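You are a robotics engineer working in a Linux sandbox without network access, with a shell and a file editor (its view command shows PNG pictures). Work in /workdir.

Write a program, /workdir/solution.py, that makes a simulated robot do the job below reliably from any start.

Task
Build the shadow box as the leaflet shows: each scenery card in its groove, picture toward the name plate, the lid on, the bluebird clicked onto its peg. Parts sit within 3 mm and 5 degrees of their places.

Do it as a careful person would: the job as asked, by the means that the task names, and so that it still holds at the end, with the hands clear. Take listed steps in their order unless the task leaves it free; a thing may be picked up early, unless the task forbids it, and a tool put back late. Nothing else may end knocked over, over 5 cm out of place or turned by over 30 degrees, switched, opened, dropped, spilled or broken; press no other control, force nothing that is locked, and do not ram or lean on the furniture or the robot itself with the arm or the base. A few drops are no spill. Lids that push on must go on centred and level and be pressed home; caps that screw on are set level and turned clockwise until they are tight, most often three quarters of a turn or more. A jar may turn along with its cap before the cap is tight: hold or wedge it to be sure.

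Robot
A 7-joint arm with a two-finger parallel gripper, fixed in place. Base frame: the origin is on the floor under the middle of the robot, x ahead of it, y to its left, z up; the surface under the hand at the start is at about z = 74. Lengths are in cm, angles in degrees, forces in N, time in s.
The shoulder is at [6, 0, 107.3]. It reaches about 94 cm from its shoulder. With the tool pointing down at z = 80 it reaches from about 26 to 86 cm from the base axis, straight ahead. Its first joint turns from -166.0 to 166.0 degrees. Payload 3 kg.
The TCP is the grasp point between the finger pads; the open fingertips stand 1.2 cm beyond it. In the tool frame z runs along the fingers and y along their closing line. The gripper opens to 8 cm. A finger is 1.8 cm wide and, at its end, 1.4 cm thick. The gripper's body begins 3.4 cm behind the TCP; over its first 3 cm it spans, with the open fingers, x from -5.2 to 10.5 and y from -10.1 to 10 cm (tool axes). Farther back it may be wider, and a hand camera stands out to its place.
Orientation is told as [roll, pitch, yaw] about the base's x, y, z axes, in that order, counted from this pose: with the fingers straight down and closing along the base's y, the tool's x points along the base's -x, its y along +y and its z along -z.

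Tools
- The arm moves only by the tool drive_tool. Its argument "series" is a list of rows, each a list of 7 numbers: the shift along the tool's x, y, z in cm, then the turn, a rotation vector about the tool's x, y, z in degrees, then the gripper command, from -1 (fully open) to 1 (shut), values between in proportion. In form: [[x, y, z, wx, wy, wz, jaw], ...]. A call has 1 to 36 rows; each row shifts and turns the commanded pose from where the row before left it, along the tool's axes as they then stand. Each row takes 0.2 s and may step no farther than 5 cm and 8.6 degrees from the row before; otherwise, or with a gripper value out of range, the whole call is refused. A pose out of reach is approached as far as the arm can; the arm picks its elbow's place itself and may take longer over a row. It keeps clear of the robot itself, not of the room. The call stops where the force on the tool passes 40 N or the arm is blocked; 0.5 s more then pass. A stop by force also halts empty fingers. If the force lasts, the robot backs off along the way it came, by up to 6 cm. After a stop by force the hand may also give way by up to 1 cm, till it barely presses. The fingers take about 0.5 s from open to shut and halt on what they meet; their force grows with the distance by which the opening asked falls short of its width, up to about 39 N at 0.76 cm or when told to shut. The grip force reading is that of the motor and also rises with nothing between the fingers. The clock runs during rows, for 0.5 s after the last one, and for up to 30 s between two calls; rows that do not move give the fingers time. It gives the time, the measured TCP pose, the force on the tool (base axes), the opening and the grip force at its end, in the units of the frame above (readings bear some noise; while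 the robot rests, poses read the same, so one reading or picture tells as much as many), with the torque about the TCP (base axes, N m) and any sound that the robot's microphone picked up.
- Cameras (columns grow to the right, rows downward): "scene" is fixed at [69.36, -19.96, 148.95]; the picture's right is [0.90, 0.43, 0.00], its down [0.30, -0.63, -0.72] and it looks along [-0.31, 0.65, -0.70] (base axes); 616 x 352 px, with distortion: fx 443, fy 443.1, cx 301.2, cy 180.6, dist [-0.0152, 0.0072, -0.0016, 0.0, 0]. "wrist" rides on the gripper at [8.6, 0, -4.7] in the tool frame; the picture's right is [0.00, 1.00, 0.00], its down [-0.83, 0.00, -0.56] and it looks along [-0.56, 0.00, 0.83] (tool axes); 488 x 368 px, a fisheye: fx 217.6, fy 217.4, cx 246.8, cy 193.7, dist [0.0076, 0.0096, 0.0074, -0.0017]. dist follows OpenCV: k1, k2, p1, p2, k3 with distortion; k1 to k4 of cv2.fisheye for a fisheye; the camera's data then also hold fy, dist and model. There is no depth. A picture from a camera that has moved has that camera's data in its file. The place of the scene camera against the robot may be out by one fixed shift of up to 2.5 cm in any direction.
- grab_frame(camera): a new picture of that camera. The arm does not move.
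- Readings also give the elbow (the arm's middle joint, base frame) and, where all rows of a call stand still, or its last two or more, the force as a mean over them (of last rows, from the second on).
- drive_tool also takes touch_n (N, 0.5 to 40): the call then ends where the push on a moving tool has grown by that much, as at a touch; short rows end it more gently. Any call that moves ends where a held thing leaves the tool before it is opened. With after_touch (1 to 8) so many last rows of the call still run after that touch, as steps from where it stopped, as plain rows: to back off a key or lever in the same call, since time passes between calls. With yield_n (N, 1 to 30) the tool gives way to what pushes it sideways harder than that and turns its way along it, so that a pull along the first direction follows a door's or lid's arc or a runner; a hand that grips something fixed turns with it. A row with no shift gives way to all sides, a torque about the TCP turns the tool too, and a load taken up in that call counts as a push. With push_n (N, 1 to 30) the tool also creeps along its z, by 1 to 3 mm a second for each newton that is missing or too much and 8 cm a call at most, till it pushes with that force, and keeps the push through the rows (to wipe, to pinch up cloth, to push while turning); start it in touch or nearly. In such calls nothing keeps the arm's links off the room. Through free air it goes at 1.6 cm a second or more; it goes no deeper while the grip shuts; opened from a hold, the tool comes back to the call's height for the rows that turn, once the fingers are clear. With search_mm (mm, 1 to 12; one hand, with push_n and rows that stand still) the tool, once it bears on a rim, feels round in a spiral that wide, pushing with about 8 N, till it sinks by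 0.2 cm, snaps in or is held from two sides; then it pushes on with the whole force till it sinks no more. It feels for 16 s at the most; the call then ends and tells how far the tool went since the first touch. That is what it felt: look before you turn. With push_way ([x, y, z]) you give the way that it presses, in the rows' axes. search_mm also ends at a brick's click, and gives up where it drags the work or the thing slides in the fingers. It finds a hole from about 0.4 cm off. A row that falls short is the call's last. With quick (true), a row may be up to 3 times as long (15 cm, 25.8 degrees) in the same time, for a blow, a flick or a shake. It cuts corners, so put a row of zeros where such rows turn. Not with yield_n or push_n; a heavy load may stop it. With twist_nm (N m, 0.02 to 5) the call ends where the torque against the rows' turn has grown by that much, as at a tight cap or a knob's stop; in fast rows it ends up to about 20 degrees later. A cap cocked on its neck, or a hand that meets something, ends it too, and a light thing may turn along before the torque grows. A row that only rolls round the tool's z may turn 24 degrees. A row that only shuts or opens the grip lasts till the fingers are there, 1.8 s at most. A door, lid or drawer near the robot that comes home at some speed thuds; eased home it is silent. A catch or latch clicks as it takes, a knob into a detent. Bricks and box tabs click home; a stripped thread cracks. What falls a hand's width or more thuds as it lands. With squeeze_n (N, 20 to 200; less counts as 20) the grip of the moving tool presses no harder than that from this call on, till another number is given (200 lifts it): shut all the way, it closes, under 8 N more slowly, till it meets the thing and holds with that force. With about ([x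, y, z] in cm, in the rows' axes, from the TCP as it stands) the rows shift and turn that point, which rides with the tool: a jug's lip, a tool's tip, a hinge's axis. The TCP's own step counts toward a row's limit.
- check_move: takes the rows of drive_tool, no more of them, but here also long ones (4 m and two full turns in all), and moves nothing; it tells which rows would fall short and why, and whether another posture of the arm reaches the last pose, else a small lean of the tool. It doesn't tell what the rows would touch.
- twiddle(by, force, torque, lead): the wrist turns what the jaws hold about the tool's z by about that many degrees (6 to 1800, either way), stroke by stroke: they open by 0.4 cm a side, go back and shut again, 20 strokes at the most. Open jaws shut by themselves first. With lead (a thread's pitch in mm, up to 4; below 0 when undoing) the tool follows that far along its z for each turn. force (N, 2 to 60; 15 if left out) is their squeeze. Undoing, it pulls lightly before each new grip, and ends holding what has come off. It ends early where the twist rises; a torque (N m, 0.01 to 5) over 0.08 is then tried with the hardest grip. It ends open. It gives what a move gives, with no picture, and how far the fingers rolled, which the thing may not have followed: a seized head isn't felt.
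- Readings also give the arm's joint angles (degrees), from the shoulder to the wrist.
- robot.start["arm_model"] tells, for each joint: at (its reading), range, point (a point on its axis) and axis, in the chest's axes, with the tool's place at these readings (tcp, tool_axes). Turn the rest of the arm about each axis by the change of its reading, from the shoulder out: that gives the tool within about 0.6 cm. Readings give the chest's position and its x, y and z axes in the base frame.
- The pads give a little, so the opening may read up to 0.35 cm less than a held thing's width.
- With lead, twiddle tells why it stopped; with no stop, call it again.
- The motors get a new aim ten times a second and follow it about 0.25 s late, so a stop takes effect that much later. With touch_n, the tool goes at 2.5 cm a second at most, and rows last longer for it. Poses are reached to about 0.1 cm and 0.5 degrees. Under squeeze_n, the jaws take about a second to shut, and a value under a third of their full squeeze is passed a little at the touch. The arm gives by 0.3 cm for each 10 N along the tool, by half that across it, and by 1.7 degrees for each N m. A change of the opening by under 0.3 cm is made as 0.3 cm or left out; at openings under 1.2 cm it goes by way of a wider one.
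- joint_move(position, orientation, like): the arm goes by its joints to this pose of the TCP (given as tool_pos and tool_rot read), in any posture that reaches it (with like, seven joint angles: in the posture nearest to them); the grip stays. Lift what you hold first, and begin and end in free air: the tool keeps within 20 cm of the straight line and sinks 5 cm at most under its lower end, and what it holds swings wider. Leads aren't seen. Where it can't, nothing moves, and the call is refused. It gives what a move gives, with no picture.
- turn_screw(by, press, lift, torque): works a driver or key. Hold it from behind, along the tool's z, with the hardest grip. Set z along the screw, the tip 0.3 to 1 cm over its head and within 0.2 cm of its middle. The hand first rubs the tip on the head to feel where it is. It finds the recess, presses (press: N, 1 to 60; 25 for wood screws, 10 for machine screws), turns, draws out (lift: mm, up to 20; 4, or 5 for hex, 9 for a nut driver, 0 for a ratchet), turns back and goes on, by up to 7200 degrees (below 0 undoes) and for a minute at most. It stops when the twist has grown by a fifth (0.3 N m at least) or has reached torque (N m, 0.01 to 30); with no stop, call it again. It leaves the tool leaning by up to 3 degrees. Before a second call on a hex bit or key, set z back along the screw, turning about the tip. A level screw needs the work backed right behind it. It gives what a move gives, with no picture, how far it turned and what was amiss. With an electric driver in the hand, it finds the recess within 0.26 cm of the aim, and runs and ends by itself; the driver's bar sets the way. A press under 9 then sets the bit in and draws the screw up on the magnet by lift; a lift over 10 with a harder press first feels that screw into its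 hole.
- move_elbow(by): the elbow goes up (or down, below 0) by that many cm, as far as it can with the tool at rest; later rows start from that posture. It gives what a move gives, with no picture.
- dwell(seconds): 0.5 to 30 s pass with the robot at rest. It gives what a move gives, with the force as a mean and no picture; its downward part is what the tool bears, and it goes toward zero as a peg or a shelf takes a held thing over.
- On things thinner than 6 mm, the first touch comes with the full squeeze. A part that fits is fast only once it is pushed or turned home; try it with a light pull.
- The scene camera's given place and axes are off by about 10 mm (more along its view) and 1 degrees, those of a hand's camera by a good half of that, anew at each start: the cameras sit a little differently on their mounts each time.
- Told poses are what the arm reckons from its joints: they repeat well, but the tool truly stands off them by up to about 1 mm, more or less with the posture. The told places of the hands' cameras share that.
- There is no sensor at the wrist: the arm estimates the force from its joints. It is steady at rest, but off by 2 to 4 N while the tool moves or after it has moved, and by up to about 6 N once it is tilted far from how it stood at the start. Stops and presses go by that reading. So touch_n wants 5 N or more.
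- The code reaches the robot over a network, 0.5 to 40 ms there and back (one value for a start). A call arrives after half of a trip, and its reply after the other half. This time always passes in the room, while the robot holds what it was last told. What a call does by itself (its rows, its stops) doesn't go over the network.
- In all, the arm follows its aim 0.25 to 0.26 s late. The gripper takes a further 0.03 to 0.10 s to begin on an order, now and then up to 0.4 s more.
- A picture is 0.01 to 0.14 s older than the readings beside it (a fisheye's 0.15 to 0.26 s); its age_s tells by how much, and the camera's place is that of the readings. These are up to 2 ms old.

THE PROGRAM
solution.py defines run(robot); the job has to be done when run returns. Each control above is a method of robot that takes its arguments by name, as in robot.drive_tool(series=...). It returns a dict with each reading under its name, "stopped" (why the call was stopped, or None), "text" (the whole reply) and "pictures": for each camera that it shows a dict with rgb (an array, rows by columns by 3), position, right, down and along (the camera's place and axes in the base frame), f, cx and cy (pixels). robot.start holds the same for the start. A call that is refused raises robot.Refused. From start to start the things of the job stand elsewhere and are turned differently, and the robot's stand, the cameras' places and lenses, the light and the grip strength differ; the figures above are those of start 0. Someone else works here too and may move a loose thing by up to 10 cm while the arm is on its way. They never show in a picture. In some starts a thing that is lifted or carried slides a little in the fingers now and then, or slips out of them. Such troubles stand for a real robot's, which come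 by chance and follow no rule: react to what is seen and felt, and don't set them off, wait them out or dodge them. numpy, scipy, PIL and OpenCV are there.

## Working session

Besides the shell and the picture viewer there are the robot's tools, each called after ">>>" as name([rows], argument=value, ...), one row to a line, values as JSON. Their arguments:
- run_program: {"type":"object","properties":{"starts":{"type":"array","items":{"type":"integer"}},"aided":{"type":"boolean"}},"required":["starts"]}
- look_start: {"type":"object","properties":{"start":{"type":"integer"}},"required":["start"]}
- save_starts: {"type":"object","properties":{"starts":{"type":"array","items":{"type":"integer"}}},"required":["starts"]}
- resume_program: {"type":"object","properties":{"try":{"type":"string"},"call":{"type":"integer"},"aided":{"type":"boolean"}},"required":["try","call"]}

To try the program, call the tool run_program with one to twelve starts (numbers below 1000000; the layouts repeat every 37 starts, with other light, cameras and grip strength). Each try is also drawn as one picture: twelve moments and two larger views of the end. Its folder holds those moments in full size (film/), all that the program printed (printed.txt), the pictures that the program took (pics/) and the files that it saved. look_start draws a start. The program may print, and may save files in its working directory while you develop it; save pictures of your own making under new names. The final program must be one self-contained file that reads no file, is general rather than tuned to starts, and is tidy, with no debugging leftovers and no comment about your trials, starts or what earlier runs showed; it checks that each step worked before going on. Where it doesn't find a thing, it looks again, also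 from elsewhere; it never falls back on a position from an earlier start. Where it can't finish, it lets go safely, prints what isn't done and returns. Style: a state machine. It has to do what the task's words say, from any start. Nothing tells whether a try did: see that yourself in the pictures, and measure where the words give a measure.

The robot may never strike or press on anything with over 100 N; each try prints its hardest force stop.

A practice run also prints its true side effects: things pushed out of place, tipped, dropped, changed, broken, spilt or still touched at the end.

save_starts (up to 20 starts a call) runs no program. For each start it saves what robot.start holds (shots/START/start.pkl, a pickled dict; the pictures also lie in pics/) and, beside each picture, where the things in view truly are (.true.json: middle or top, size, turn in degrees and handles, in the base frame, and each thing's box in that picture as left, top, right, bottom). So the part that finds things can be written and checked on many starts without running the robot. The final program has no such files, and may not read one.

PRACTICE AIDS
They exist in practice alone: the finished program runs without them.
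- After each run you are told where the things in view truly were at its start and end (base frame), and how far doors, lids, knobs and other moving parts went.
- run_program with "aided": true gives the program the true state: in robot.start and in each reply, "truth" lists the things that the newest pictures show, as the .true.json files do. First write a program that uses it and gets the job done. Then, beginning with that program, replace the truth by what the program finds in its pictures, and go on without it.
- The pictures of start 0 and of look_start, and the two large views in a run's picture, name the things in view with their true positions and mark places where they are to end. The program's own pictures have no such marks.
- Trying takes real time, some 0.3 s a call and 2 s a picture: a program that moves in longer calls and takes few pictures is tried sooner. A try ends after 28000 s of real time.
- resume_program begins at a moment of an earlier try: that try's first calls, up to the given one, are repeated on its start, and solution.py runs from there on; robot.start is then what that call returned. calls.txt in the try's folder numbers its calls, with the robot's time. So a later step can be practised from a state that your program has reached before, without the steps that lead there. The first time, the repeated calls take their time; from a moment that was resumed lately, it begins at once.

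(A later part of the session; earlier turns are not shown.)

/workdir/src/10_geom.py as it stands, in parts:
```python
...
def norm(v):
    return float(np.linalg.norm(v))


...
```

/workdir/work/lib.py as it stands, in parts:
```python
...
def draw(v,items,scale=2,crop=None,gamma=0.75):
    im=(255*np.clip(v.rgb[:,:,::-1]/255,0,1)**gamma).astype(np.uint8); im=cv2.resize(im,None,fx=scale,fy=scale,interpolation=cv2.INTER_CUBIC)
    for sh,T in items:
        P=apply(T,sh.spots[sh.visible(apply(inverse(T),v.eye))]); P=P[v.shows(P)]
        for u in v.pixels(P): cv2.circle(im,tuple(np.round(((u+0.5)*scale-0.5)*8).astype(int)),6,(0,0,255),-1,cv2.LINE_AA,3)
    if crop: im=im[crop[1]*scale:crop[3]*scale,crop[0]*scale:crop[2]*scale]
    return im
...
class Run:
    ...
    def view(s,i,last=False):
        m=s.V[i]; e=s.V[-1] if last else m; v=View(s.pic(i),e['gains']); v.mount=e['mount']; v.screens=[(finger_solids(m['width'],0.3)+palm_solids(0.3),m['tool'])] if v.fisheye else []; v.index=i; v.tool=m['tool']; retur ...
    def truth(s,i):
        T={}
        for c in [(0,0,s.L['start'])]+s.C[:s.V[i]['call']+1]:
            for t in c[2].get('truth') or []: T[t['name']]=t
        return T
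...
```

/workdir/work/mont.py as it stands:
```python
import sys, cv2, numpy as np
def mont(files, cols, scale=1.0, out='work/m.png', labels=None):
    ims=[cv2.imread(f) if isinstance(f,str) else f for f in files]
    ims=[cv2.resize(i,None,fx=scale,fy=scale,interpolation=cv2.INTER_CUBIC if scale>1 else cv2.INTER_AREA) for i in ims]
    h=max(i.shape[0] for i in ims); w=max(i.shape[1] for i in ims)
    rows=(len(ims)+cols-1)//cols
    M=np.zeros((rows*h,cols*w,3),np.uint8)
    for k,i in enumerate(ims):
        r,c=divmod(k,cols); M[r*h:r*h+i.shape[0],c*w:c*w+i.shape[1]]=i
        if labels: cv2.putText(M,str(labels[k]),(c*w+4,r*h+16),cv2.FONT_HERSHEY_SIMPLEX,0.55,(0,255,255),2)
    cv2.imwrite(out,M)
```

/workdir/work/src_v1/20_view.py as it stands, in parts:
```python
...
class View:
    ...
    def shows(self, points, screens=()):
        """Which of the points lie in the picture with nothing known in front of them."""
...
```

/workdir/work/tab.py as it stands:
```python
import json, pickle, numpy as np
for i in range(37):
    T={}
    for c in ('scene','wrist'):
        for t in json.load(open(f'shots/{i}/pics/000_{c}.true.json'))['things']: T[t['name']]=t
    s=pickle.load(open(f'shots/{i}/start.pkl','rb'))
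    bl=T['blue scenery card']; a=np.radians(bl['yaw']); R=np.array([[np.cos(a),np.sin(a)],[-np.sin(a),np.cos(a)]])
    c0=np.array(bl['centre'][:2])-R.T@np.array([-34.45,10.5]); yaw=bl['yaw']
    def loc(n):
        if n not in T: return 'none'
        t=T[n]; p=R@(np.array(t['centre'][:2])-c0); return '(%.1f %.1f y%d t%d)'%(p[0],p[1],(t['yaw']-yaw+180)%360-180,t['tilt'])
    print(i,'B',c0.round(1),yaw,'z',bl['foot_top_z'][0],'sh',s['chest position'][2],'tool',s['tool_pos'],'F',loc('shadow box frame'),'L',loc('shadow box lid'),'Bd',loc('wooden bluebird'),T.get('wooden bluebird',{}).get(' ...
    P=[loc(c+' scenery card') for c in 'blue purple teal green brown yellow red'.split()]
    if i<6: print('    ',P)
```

```bash
cd /workdir && cat work/lib.py work/dev_tail.py work/resume.py work/build.sh; cat work/t26.py; grep -n "==\|left the" runs/014_start9/trace.txt | sed -n 15,40p; ls runs
```

```text
import sys,pickle,json,glob,time
sys.path.insert(0,'/workdir/work')
for _f in sorted(glob.glob('/workdir/src/*.py')): exec(compile(open(_f).read(),_f,'exec'))
from mont import mont
np.set_printoptions(suppress=True,linewidth=200,precision=2)
def draw(v,items,scale=2,crop=None,gamma=0.75):
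    im=(255*np.clip(v.rgb[:,:,::-1]/255,0,1)**gamma).astype(np.uint8); im=cv2.resize(im,None,fx=scale,fy=scale,interpolation=cv2.INTER_CUBIC)
    for sh,T in items:
        P=apply(T,sh.spots[sh.visible(apply(inverse(T),v.eye))]); P=P[v.shows(P)]
        for u in v.pixels(P): cv2.circle(im,tuple(np.round(((u+0.5)*scale-0.5)*8).astype(int)),6,(0,0,255),-1,cv2.LINE_AA,3)
    if crop: im=im[crop[1]*scale:crop[3]*scale,crop[0]*scale:crop[2]*scale]
    return im
def start_truth(i):
    T={}
    for c in ('scene','wrist'):
        for t in json.load(open(f'/workdir/shots/{i%37}/pics/000_{c}.true.json'))['things']: T[t['name']]=t
    bl=T['blue scenery card']; T['B']=flat(*bl['centre'][:2],74.9,bl['yaw'])@shift(34.5,-10.5)
    return T
class Run:
    def __init__(s,name):
        d=sorted(glob.glob(f'/workdir/runs/{name}*'))[0]; s.dir=d; s.L=pickle.load(open(d+'/log.pkl','rb')); s.V=s.L['views']; s.F=s.L['fits']; s.C=s.L['calls']
    def pic(s,i):
        p=dict(list(s.C[s.V[i]['call']][2]['pictures'].values())[0]); p['rgb']=cv2.imdecode(p['rgb'],1); return p
    def view(s,i,last=False):
        m=s.V[i]; e=s.V[-1] if last else m; v=View(s.pic(i),e['gains']); v.mount=e['mount']; v.screens=[(finger_solids(m['width'],0.3)+palm_solids(0.3),m['tool'])] if v.fisheye else []; v.index=i; v.tool=m['tool']; return v
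    def truth(s,i):
        T={}
        for c in [(0,0,s.L['start'])]+s.C[:s.V[i]['call']+1]:
            for t in c[2].get('truth') or []: T[t['name']]=t
        return T
    def sheet(s,idx,cols=4,scale=0.8,out='/workdir/work/a.png',crop=None):
        mont([draw(s.view(i,True),[],1,crop) for i in idx],cols,scale,out,[f"{i} {s.V[i]['where'].split('<')[0]}" for i in idx])
def tool_of(r): return pose(r['tool_pos'],Rotation.from_euler('xyz',r['tool_rot'],degrees=True).as_matrix()@DOWN)
def cmd_errors(r,first=0,last=999):
    aim=tool_of(r.L['start'])
    for n,(name,k,out,w) in enumerate(r.C):
        if name!='drive_tool': continue
        a0=aim
        for row in k['series']: aim=aim@nudge(np.array(row[:6]))
        T=tool_of(out)
        if out['stopped']: aim=T
        if first<=n<=last: print(n+1,w[:22].ljust(22),'move',difference(a0,aim).round(2),'err',difference(aim,T).round(2),np.array(out['joint angles']))


# ======================= development only
import pickle, sys, time, traceback, base64
np.set_printoptions(suppress=True, linewidth=200, precision=2)
LOG = dict(calls=[], views=[], fits=[], states=[])
VERBOSE = 2
RESUME = None
def _where(depth=2):
    f = sys._getframe(depth); out = []
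    while f and len(out) < 3:
        n = f.f_code.co_name
        if n not in ('drive', 'follow', '<genexpr>', '<listcomp>', 'call', 'best_of', 'look', 'look_from', 'run', 'go', 'move') and not n.startswith('_'): out.append(n)
        if n == 'run': break
        f = f.f_back
    return '<'.join(out)
class Rec:
    def __init__(s, r):
        s._r = r; s.start = r.start; s.Refused = r.Refused; s.n = 0
    def __getattr__(s, name):
        fn = getattr(s._r, name)
        def call(**k):
            out = fn(**k); s.n += 1
            LOG['calls'].append((name, k, dict(out), _where()))
            if name == 'grab_frame': pass
            elif name == 'check_move':
                print(f'#{s.n} check_move', _where(), out['text'][:200])
            else:
                o = {a: b for a, b in k.items() if a != 'series'}
                print(f"#{s.n} {out['time_s']:.0f}s {_where()} {len(k.get('series', []))}r {o or ''} p{out['tool_pos']} r{out['tool_rot']} F{out['contact_force']} w{out['width']} q7 {out['joint angles'][6]}", (out['stopped'] or '')[:90], 'HEARD ' + str(out['heard']) if 'heard' in out else '')
            return out
        return call
_look0 = Bench.look
def _look(self, *a, **k):
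    v = _look0(self, *a, **k); v.index = len(LOG['views'])
    LOG['views'].append(dict(call=len(LOG['calls']) - 1, where=_where(), mount=v.mount, gains=self.gains, tool=self.arm.tool, width=self.arm.width, board=self.board, frame=self.frame, lid=self.lid, bird=self.bird, waiting=dict(self.waiting), placed=list(self.placed), held=self.held if self.load else None))
    return v
Bench.look = _look
_fit0 = fit
def fit(shape, start, views, *a, **k):
    s = _fit0(shape, start, views, *a, **k)
    name = next((n for n, v in globals().items() if v is shape), None) or next((c for c, v in CARD_SHAPES.items() if v is shape), None) or 'held'
    idx = [getattr(v, 'index', -1) for v in views]
    if not name.startswith('ROUGH'):
        LOG['fits'].append(dict(name=name, start=start, pose=s.pose, score=s.score, count=s.count, views=idx, mount=views[0].mount, where=_where()))
        print(f'  fit {name} v{idx} {_where()} at {s.pose[:3, 3]} yaw {yaw_of(s.pose):.2f} lean {lean_of(s.pose):.2f} moved {difference(start, s.pose)} score {s.score:.2f} n {s.count}')
    return s
_fhc0 = fit_held_card
def fit_held_card(view, card, colour):
    s = _fhc0(view, card, colour); print('   HELD', difference(card, s.pose), round(s.score, 2)); return s
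def _wrap(name):
    f = getattr(Job, name)
    def _state(self):
        b = self.bench
        snap = dict(job={k: v for k, v in vars(self).items() if k not in ('robot', 'arm', 'bench', 'survey')}, arm={k: v for k, v in vars(self.arm).items() if k not in ('robot', 'reading')},
                    bench={k: v for k, v in vars(b).items() if k not in ('robot', 'arm', 'load')}, load=None if not b.load else self.part)
        LOG['states'].append((name, self.robot.n, pickle.dumps(snap)))
        print(f"== [{len(LOG['states']) - 1}] {name} {self.part} @{self.robot.n}")
        try: return f(self)
        except Setback as e:
            print('!! SETBACK', name, self.part, e); LOG.setdefault('setbacks', []).append((name, self.part, str(e)[:70])); raise
    setattr(Job, name, _state)
for _n in [n for n in vars(Job) if n.split('_')[-1] in ('card', 'lid', 'bird') and not n.startswith('choose') or n in ('survey', 'recover', 'give_up')]: _wrap(_n)
def run(robot):
    import io
    rec = Rec(robot); t0 = time.process_time(); real = sys.stdout; sys.stdout = buf = io.StringIO()
    try:
        if RESUME:
            name, n, blob = RESUME; snap = pickle.loads(base64.b64decode(blob)); rec.n = n
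            job = Job.__new__(Job); arm = Arm.__new__(Arm); bench = Bench.__new__(Bench)
            vars(job).update(snap['job'], robot=rec, arm=arm, bench=bench); vars(arm).update(snap['arm'], robot=rec, reading=robot.start); vars(bench).update(snap['bench'], robot=rec, arm=arm)
            L = snap['load']; bench.load = [] if not L else [card_solid(L)] if L in CARDS else LID.solids if L == 'lid' else BIRD.solids
            first = [getattr(job, name)]; survey = job.survey
            job.survey = lambda: first.pop()() if first else survey()
        else:
            job = Job(rec)
        job.run()
    except Exception:
        traceback.print_exc(file=sys.stdout)
    sys.stdout = real; open('trace.txt', 'w').write(buf.getvalue()); print(buf.getvalue().strip().split('\n')[-1][:300])
    print('SETBACKS', LOG.get('setbacks', []), 'heard', [(c[3], c[2]['heard']) for c in LOG['calls'] if 'heard' in c[2]])
    print('cpu %.0f s, calls %d, views %d' % (time.process_time() - t0, rec.n, len(LOG['views'])))
    LOG['start'] = {k: v for k, v in robot.start.items()}
    for c in LOG['calls']:
        for p in (c[2].get('pictures') or {}).values(): p['rgb'] = cv2.imencode('.png', np.asarray(p['rgb']))[1]
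    pickle.dump(LOG, open('log.pkl', 'wb'))
import sys,pickle,base64,subprocess,glob
d=sorted(glob.glob(f'/workdir/runs/{sys.argv[1]}*'))[0]; name,n,blob=pickle.load(open(d+'/log.pkl','rb'))['states'][int(sys.argv[2])]
if len(sys.argv)>3: name=sys.argv[3]
open('/tmp/res.py','w').write('RESUME=%r\n'%((name,n,base64.b64encode(blob)),))
subprocess.run(["/workdir/work/build.sh","/tmp/res.py "+" ".join(sys.argv[4:])]); print('try',d.split('/')[-1],'call',n,name)
#!/bin/bash
# build.sh [final]  -> /workdir/solution.py
cd /workdir
if [ "$1" = final ]; then cat src/*.py > solution.py; else cat src/*.py work/dev_tail.py $1 > solution.py; fi
python3 -c "import ast;ast.parse(open('/workdir/solution.py').read())" && wc -l solution.py
from lib import *
def rect(v,T,us,vs,f,step=1,s=1):
    U,V=np.meshgrid(us,vs); P=apply(T,f(U,V)); im=v.sample(v.pixels(P)); im=(255*np.clip(im[:,:,::-1]/255,0,1)**0.7).astype(np.uint8).copy()
    for a in np.arange(np.ceil(min(us)),max(us),step):
        j=int(np.argmin(abs(us-a))); im[::6,j]=(0,0,255); cv2.putText(im,'%g'%a,(j+2,12),0,0.4,(0,255,255))
    for a in np.arange(np.ceil(min(vs)),max(vs),step):
        j=int(np.argmin(abs(vs-a))); im[j,::6]=(0,0,255); cv2.putText(im,'%g'%a,(2,j-2),0,0.4,(0,255,255))
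    return im
r=Run('014_start7'); ims=[];labs=[]
for f in r.F:
    if f['name'] in CARDS and f['where'].startswith('pick_card'):
        v=r.view(f['views'][0]); ims.append(rect(v,f['pose'],np.arange(-7.5,7.5,0.025),np.arange(11,-0.5,-0.025),lambda U,V:np.stack([U,0*U-0.1,V],-1))); labs.append(f['name'])
mont(ims,3,1,'/workdir/work/a.png',labs)
137:== [14] check_card green @101
140:== [15] pick_card brown @103
150:== [16] slot_card brown @112
161:== [17] check_card brown @120
164:== [18] pick_card yellow @122
174:== [19] slot_card yellow @131
175:== [20] regrip_card yellow @131
183:== [21] slot_card yellow @138
184:#139 225s slot_card 16r  p[1.83, 64.83, 98.6] r[0.0, 0.1, 136.1] F[-0.2, -0.2, 0.7] w0.0 q7 -36.0 stopped in row 7: the held thing left the tool; the commanded pose is now the measured one HEARD thud
185:!! SETBACK slot_card yellow stopped in row 7: the held thing left the tool; the commanded pose is now the measured one
186:yellow: stopped in row 7: the held thing left the tool; the commanded pose is now the measured one
187:== [22] recover yellow @139
202:== [23] pick_card yellow @147
209:== [24] recover yellow @152
224:== [25] pick_card yellow @160
231:== [26] recover yellow @165
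246:== [27] pick_card yellow @173
253:== [28] recover yellow @178
268:== [29] pick_card yellow @186
275:== [30] recover yellow @191
290:== [31] pick_card yellow @199
297:== [32] recover yellow @204
312:== [33] pick_card yellow @212
319:== [34] give_up yellow @217
003_start15
004_start35
005_start15
006_start35
007_start9
008_start35
009_start13
009_start35
010_start13
010_start35
011_start35
012_start35
013_start10
013_start12
013_start13
013_start35
014_start0
014_start1
014_start12
014_start13
014_start2
014_start3
014_start4
014_start5
014_start6
014_start7
014_start8
014_start9
015_start9
016_start9
017_start9
018_start9
```

```bash
cd /workdir && python3 work/tab.py
```

```text
0 B [41.  37.4] -45.0 z 74.9 sh 107.3 tool [32.9, 45.29, 106.62] F (0.1 0.6 y0 t0) L (22.6 5.8 y71 t0) Bd (20.1 -15.1 y92 t102) [74.1, 77.5] Lf (7.2 31.1 y10 t0)
     ['(-34.5 10.5 y0 t0)', '(-18.5 -3.5 y0 t0)', '(-34.5 -3.5 y0 t0)', '(-18.5 10.5 y0 t0)', '(-18.5 -10.7 y0 t2)', '(-34.5 3.5 y0 t0)', '(-18.5 3.3 y0 t3)']
1 B [37.4 48.5] -44.0 z 74.9 sh 107.3 tool [-6.17, 48.18, 112.91] F (0.5 8.5 y-91 t0) L (21.0 1.9 y0 t0) Bd (38.5 -14.1 y-179 t99) [74.5, 77.3] Lf none
     ['(-34.5 10.5 y0 t0)', '(-18.5 -3.6 y0 t0)', '(-34.5 -3.6 y0 t0)', '(-18.5 10.5 y0 t0)', '(-18.5 -10.6 y0 t2)', '(-34.5 3.5 y0 t0)', '(-18.5 3.3 y0 t3)']
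2 B [39.1 45.4] -48.0 z 74.9 sh 107.3 tool [14.65, 48.59, 110.48] F (0.2 6.4 y103 t0) L (21.1 2.1 y0 t0) Bd (38.3 1.8 y-66 t99) [74.5, 77.3] Lf none
     ['(-34.5 10.5 y0 t0)', '(-18.4 -3.4 y0 t0)', '(-34.5 -3.5 y0 t0)', '(-18.5 10.6 y0 t0)', '(-18.5 -10.6 y0 t2)', '(-34.4 3.6 y0 t0)', '(-18.4 3.3 y0 t3)']
3 B [45.3 46.2] -45.0 z 74.9 sh 107.3 tool [37.55, 32.27, 102.31] F (6.2 -4.7 y5 t0) L (26.3 -11.3 y-89 t0) Bd (40.6 -1.9 y-145 t99) [74.5, 77.3] Lf none
     ['(-34.5 10.5 y0 t0)', '(-18.5 -3.5 y0 t0)', '(-34.5 -3.5 y0 t0)', '(-18.4 10.4 y0 t0)', '(-18.5 -10.7 y0 t2)', '(-34.4 3.5 y0 t0)', '(-18.5 3.3 y0 t3)']
4 B [33.9 47.9] -44.0 z 74.9 sh 107.31 tool [49.09, 20.09, 106.34] F (0.0 0.7 y0 t0) L (20.4 -1.6 y102 t0) Bd (42.7 -0.9 y40 t112) [73.4, 77.9] Lf none
     ['(-34.5 10.5 y0 t0)', '(-18.5 -3.4 y0 t0)', '(-34.4 -3.5 y0 t0)', '(-18.5 10.6 y0 t0)', '(-18.4 -10.6 y0 t2)', '(-34.5 3.5 y0 t0)', '(-18.5 3.4 y0 t3)']
5 B [47.2 44.8] -47.0 z 74.9 sh 107.27 tool [40.5, 38.7, 102.7] F (1.8 -8.1 y-175 t0) L (22.3 4.1 y2 t0) Bd (39.7 -4.9 y149 t100) [74.4, 77.3] Lf (-4.5 30.8 y4 t0)
     ['(-34.5 10.5 y0 t0)', '(-18.5 -3.7 y0 t0)', '(-34.5 -3.5 y0 t0)', '(-18.5 10.4 y0 t0)', '(-18.6 -10.7 y0 t2)', '(-34.4 3.5 y0 t0)', '(-18.5 3.1 y0 t3)']
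6 B [63.6 -2.4] -92.0 z 74.9 sh 107.31 tool [42.67, 22.6, 103.36] F (1.5 -4.3 y15 t0) L (22.2 -2.7 y-175 t0) Bd (35.9 -8.8 y108 t99) [74.5, 77.3] Lf none
7 B [42.7 41.6] -45.0 z 74.9 sh 107.3 tool [8.13, 46.02, 111.54] F (0.1 0.7 y0 t0) L (19.8 -1.0 y1 t0) Bd (33.9 -10.1 y-93 t99) [74.5, 77.3] Lf none
8 B [34.  50.4] -47.0 z 74.9 sh 107.31 tool [20.91, 35.99, 109.02] F (-0.1 0.3 y0 t0) L (20.2 -2.3 y-11 t0) Bd (38.9 -1.4 y-170 t99) [74.5, 77.3] Lf none
9 B [27.8 52.4] -45.0 z 74.9 sh 107.3 tool [40.48, 37.53, 102.31] F (-0.0 0.4 y0 t0) L (21.0 1.7 y0 t0) Bd (16.9 -16.4 y-28 t116) [73.5, 77.7] Lf (8.3 29.9 y-5 t0)
10 B [50.2 49.1] -47.0 z 74.9 sh 107.32 tool [19.62, 40.18, 112.44] F (-0.8 -1.3 y173 t0) L (29.0 7.8 y-80 t0) Bd (12.7 -5.4 y154 t99) [74.5, 77.3] Lf none
11 B [51.5 48.5] -45.0 z 74.9 sh 107.28 tool [42.35, 22.75, 107.34] F (0.1 0.5 y0 t0) L (18.7 3.9 y-7 t0) Bd (30.1 -12.5 y111 t99) [74.5, 77.3] Lf none
12 B [48. 38.] -45.0 z 74.9 sh 107.31 tool [46.91, 27.96, 109.21] F (11.2 -3.2 y96 t0) L (42.2 1.4 y-146 t4) Bd (24.2 -16.4 y-70 t103) [73.5, 77.6] Lf none
13 B [42.9 52.6] -45.0 z 74.9 sh 107.3 tool [25.48, 46.38, 105.77] F (-0.2 4.6 y-11 t0) L (22.0 -5.5 y-103 t0) Bd (38.7 5.4 y95 t99) [74.5, 77.3] Lf none
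14 B [63.4 -0.5] -89.0 z 74.9 sh 107.31 tool [46.8, 26.09, 106.49] F (0.8 -4.2 y83 t0) L (21.0 1.6 y0 t0) Bd (39.3 -3.0 y34 t99) [74.5, 77.3] Lf none
15 B [39.5 38.3] -47.0 z 74.9 sh 107.31 tool [34.65, 37.92, 104.56] F (0.1 0.6 y0 t0) L (21.4 -3.4 y171 t0) Bd (34.6 -7.7 y105 t99) [74.5, 77.3] Lf (-10.3 31.4 y3 t0)
16 B [33.6 51.5] -42.0 z 74.9 sh 107.32 tool [42.83, 18.2, 109.0] F (3.4 -9.9 y-5 t0) L (22.6 3.2 y-5 t0) Bd (21.0 -12.8 y136 t99) [74.5, 77.3] Lf none
17 B [37.1 39. ] -44.0 z 74.9 sh 107.31 tool [0.45, 51.19, 105.38] F (-0.2 -8.6 y-8 t0) L (28.8 -4.2 y-23 t0) Bd (11.4 -14.3 y89 t101) [74.2, 77.5] Lf none
18 B [38.9 39.1] -45.0 z 74.9 sh 107.28 tool [18.93, 42.02, 108.17] F (-2.3 -0.4 y179 t0) L (24.2 -11.0 y83 t0) Bd (10.5 -14.7 y48 t102) [74.1, 77.6] Lf none
19 B [42.2 35.5] -44.0 z 74.9 sh 107.3 tool [8.47, 49.27, 105.21] F (0.0 0.7 y0 t0) L (17.3 -9.4 y-180 t0) Bd (32.3 -0.2 y-64 t99) [74.5, 77.3] Lf none
20 B [42.8 42. ] -45.0 z 74.9 sh 107.3 tool [48.31, 19.77, 109.5] F (0.1 0.6 y0 t0) L (20.4 6.0 y-159 t0) Bd (33.6 -14.5 y-5 t103) [74.3, 77.3] Lf none
21 B [41.  49.4] -44.0 z 74.9 sh 107.31 tool [35.56, 14.51, 112.09] F (-2.7 -0.4 y-178 t0) L (25.7 -2.1 y157 t0) Bd (40.6 -5.2 y67 t100) [74.5, 77.3] Lf none
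22 B [47.7 42.5] -46.0 z 74.9 sh 107.29 tool [20.7, 46.66, 107.0] F (0.0 0.8 y0 t0) L (21.1 2.3 y0 t0) Bd (20.5 -11.9 y91 t99) [74.5, 77.3] Lf none
23 B [53.9 46.3] -46.0 z 74.9 sh 107.3 tool [47.0, 12.13, 102.88] F (1.7 4.3 y-14 t0) L (21.0 1.6 y0 t0) Bd (22.5 -13.3 y147 t99) [74.5, 77.3] Lf none
24 B [37.4 46. ] -47.0 z 74.9 sh 107.3 tool [8.33, 53.45, 109.27] F (0.0 0.5 y0 t0) L (21.0 1.8 y0 t0) Bd (20.3 -13.1 y-153 t99) [74.5, 77.3] Lf none
25 B [40.5 36.4] -42.0 z 74.9 sh 107.29 tool [20.91, 39.89, 109.3] F (1.4 -8.4 y-15 t0) L (21.0 2.1 y0 t0) Bd (29.2 -14.0 y-134 t99) [74.5, 77.3] Lf none
26 B [27.7 50.3] -44.0 z 74.9 sh 107.3 tool [15.03, 48.18, 105.39] F (0.0 0.6 y0 t0) L (21.0 1.9 y0 t0) Bd (31.5 5.8 y-84 t99) [74.5, 77.3] Lf none
27 B [40.5 50. ] -45.0 z 74.9 sh 107.3 tool [21.42, 32.23, 104.13] F (0.2 0.9 y0 t0) L (23.3 7.3 y-77 t0) Bd (19.4 -10.7 y-164 t99) [74.5, 77.3] Lf none
28 B [41.8 34.9] -42.0 z 74.9 sh 107.3 tool [36.17, 32.37, 104.05] F (2.0 -0.2 y-86 t0) L (26.8 5.0 y121 t0) Bd (38.5 -14.1 y112 t99) [74.4, 77.3] Lf (2.2 29.6 y-4 t0)
29 B [56.3 45.2] -44.0 z 74.9 sh 107.3 tool [37.42, 21.48, 111.17] F (-1.9 -3.4 y-173 t0) L (21.0 1.6 y0 t0) Bd (32.1 -16.3 y3 t125) [73.5, 77.6] Lf none
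30 B [44.9 41.2] -45.0 z 74.9 sh 107.28 tool [37.44, 30.89, 110.67] F (-0.0 0.5 y0 t0) L (19.4 0.8 y175 t0) Bd (15.5 -16.8 y174 t80) [74.0, 76.8] Lf none
31 B [52.9 44.1] -47.0 z 74.9 sh 107.32 tool [47.46, -0.1, 106.76] F (1.9 -4.6 y-89 t0) L (28.3 -4.8 y-178 t0) Bd (41.3 -9.0 y55 t101) [74.1, 77.6] Lf none
32 B [47.5 42.7] -48.0 z 74.9 sh 107.3 tool [47.68, 8.98, 106.28] F (0.6 -0.1 y-76 t0) L (21.1 2.2 y0 t0) Bd (26.3 -12.6 y-99 t99) [74.5, 77.3] Lf none
33 B [39.  49.7] -45.0 z 74.9 sh 107.31 tool [43.45, 21.74, 102.47] F (0.7 -8.0 y-14 t0) L (21.1 2.3 y0 t0) Bd (23.7 -10.1 y170 t99) [74.5, 77.3] Lf none
34 B [51.9 39.1] -43.0 z 74.9 sh 107.3 tool [1.21, 44.52, 107.06] F (-1.9 1.6 y173 t0) L (19.5 6.4 y167 t0) Bd (36.9 -11.8 y14 t99) [74.5, 77.3] Lf none
35 B [41.5 31.7] -45.0 z 74.9 sh 107.3 tool [37.66, 30.56, 107.43] F (0.1 0.6 y0 t0) L (21.0 2.0 y0 t0) Bd (38.9 -7.8 y86 t99) [74.5, 77.3] Lf none
36 B [37.1 47.4] -43.0 z 74.9 sh 107.31 tool [7.06, 38.69, 103.09] F (1.2 -3.2 y98 t0) L (21.8 3.8 y-5 t0) Bd (26.1 -13.5 y-78 t99) [74.5, 77.3] Lf none
```

```bash
cd /workdir/work && python3 t26.py && cp a.png faces.png && python3 - <<'E'
from lib import *
for name in ('014_start9','014_start5','013_start13','013_start12'):
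    r=Run(name); print(name)
    n=[i for i,c in enumerate(r.C) if 'left the tool' in str(c[2].get('stopped'))]
    print(n)
    for k in n[:1]:
        for c in r.C[k-3:k+1]: print(c[0],c[3],c[2].get('tool_pos'),c[2].get('time_s'),len(c[1].get('series',[])),c[2].get('stopped'))
    T=r.truth(len(r.V)-1)
    for t in T.values():
        if 'card' in t['name'] and t.get('tilt',0)>5: print(t)
E
```

```text
014_start9
[138]
drive_tool grip<let_go<regrip_card [-1.61, 65.43, 84.31] 219.5 5 None
drive_tool regrip_card [-4.32, 68.27, 84.23] 221.5 7 None
drive_tool grip<shut_on<regrip_card [-4.31, 68.27, 84.23] 223.2 5 None
drive_tool slot_card [1.83, 64.83, 98.6] 225.0 16 stopped in row 7: the held thing left the tool; the commanded pose is now the measured one
{'name': 'yellow scenery card', 'centre': [0.2, 72.0, 75.9], 'size': [13.0, 0.2, 10.0], 'yaw': -43.0, 'tilt': 90, 'foot_top_z': [74.9, 76.8]}
014_start5
[132]
drive_tool feel<take<pick_card [26.41, 72.46, 84.2] 208.6 7 None
drive_tool grip<shut_on<take [26.4, 72.46, 84.22] 210.3 5 None
drive_tool pick_card [26.41, 72.46, 86.48] 212.2 7 None
drive_tool slot_card [32.39, 50.13, 98.79] 215.0 18 stopped in row 12: the held thing left the tool; the commanded pose is now the measured one
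{'name': 'yellow scenery card', 'centre': [28.1, 49.1, 75.9], 'size': [13.0, 0.2, 10.0], 'yaw': -45.0, 'tilt': 90, 'foot_top_z': [74.9, 76.8]}
013_start13
[49]
drive_tool grip<let_go<regrip_card [68.87, 35.37, 85.52] 99.5 5 None
drive_tool regrip_card [68.29, 35.94, 84.55] 100.8 4 None
drive_tool grip<shut_on<regrip_card [68.29, 35.93, 84.55] 102.6 5 None
drive_tool slot_card [59.6, 50.05, 99.08] 107.8 36 stopped in row 24: the held thing left the tool; the commanded pose is now the measured one
{'name': 'blue scenery card', 'centre': [58.8, 51.0, 78.5], 'size': [13.0, 0.2, 10.0], 'yaw': 33.0, 'tilt': 44, 'foot_top_z': [74.9, 82.2]}
013_start12
[]
{'name': 'blue scenery card', 'centre': [60.8, 10.7, 75.0], 'size': [13.0, 0.2, 10.0], 'yaw': -79.0, 'tilt': 90, 'foot_top_z': [74.9, 75.1]}
```

View /workdir/work/faces.png

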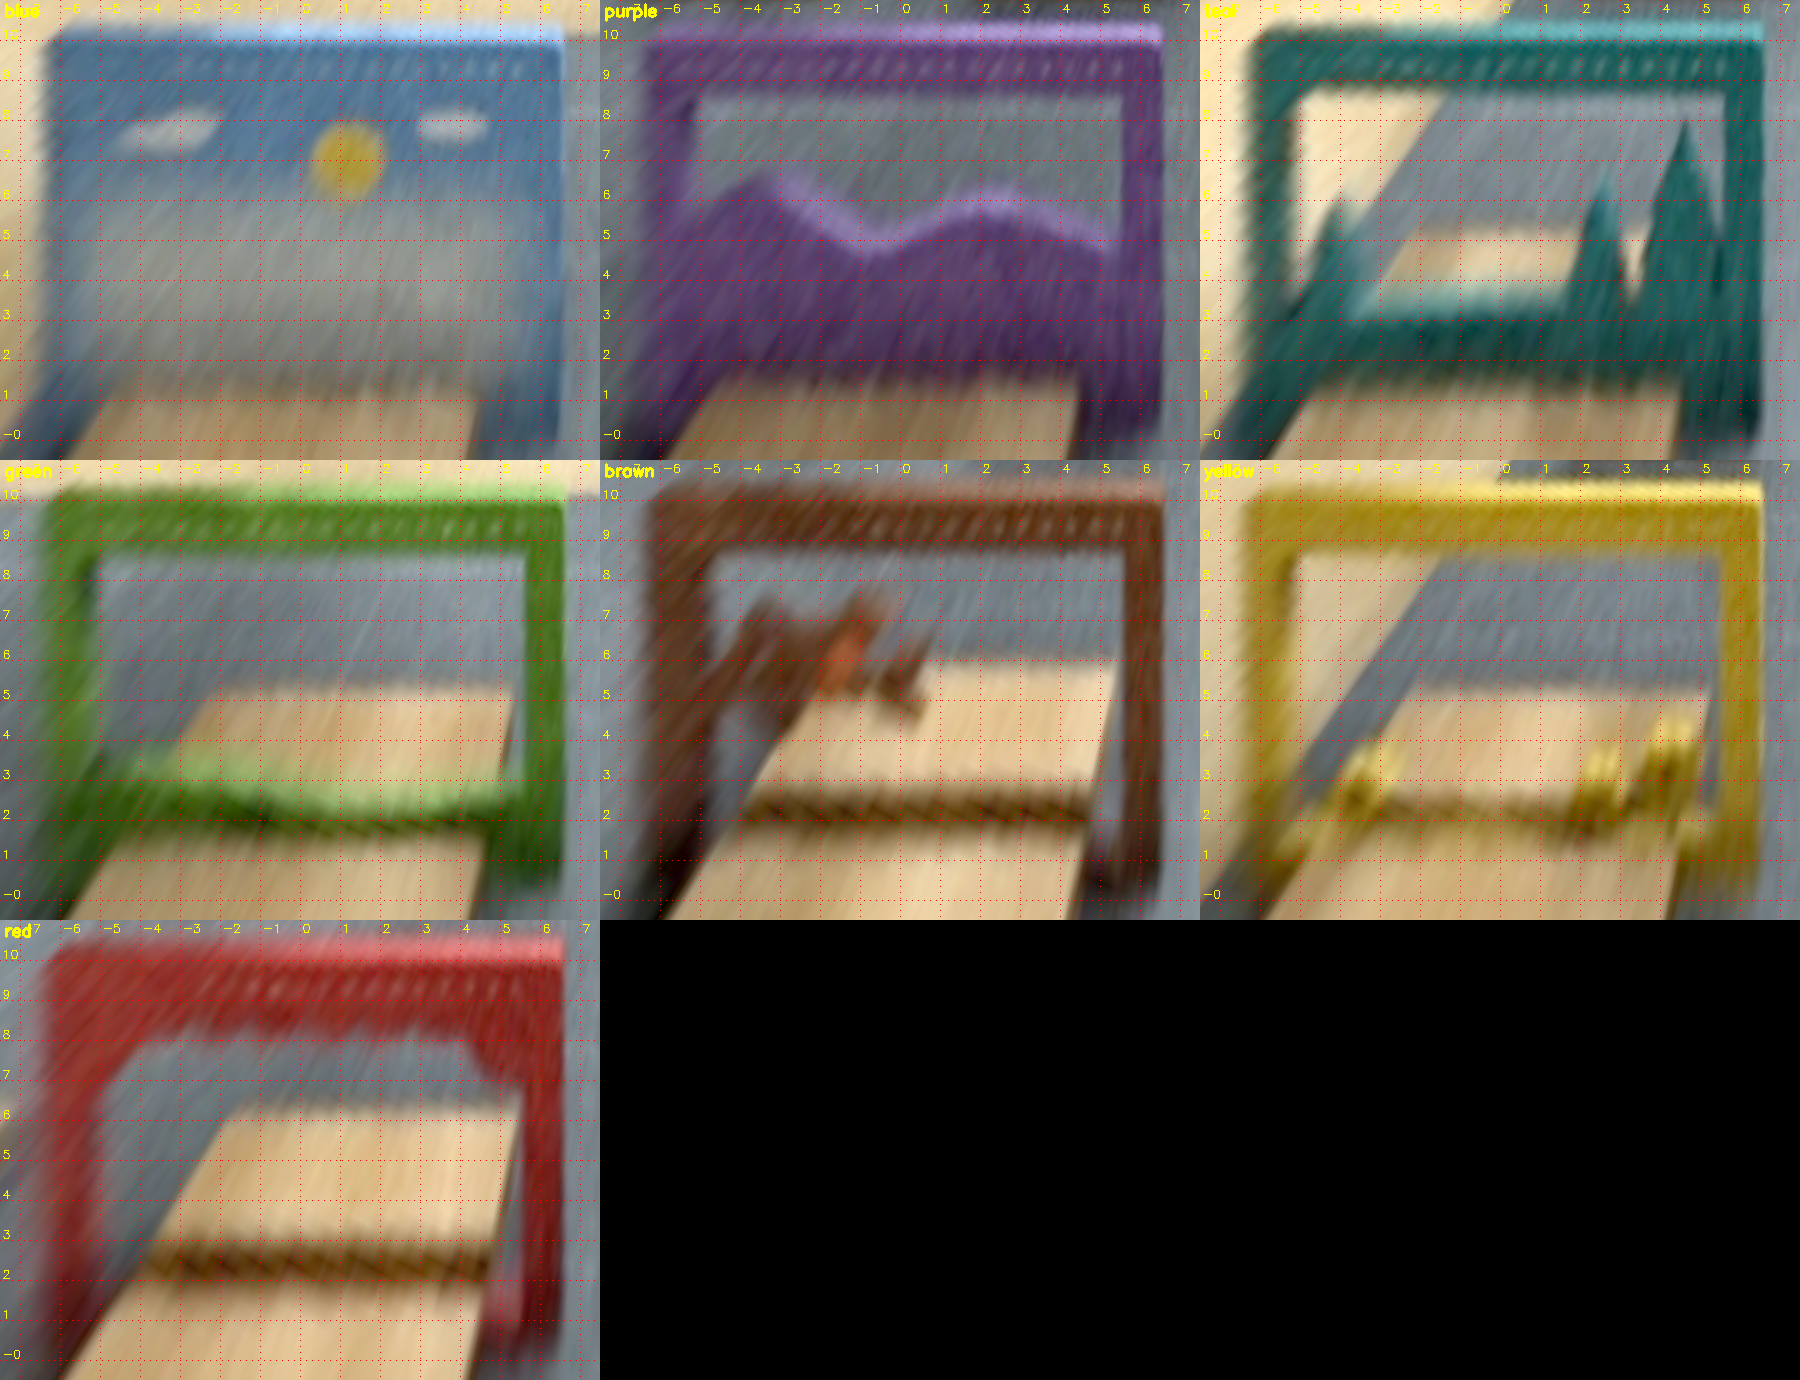

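```bash
cd /workdir/work && python3 - <<'E'
from lib import *
ims=[];labs=[]
for name in ('014_start9','014_start5','013_start13','013_start12'):
    r=Run(name); T=r.truth(len(r.V)-1)
    t=[t for t in T.values() if 'card' in t['name'] and t.get('tilt',0)>5][0]
    c=np.array(t['centre']); cand=[]
    for i in range(len(r.V)):
        tt=r.truth(i).get(t['name'])
        if not tt or tt.get('tilt',0)<5 or r.V[i]['held'] is not None: continue
        v=r.view(i)
        if v.shows(c[None])[0]: cand.append((norm(v.eye-c),i))
    cand.sort(); print(name,[(round(a),b) for a,b in cand])
    for d,i in [cand[0],cand[len(cand)//3],cand[len(cand)//2]]:
        ims.append(draw(r.view(i),[],1)); labs.append(f'{name} {i}')
mont(ims,3,1.2,'a.png',labs)
E
```

```text
014_start9 [(24, 51), (24, 61), (24, 56), (24, 66), (24, 50), (24, 65), (24, 40), (24, 45), (24, 41), (24, 55), (24, 46), (24, 60), (37, 47), (39, 57), (41, 42), (41, 62), (42, 37), (42, 52), (46, 48), (53, 58), (55, 43), (58, 63), (58, 38), (59, 53), (77, 39), (77, 64), (81, 54)]
014_start5 [(35, 57), (35, 48), (35, 37), (35, 62), (37, 47), (39, 52), (39, 58), (43, 42), (44, 63), (44, 38), (47, 53), (48, 43), (59, 64), (59, 39), (67, 44)]
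013_start13 [(32, 19), (33, 29), (36, 25), (36, 39), (37, 14), (40, 35), (40, 34), (41, 20), (43, 24), (43, 40), (43, 13), (44, 30), (46, 18), (50, 33), (57, 23)]
013_start12 [(36, 38), (37, 33), (37, 28), (39, 23), (40, 16), (45, 17), (46, 32), (52, 22), (69, 21)]
```

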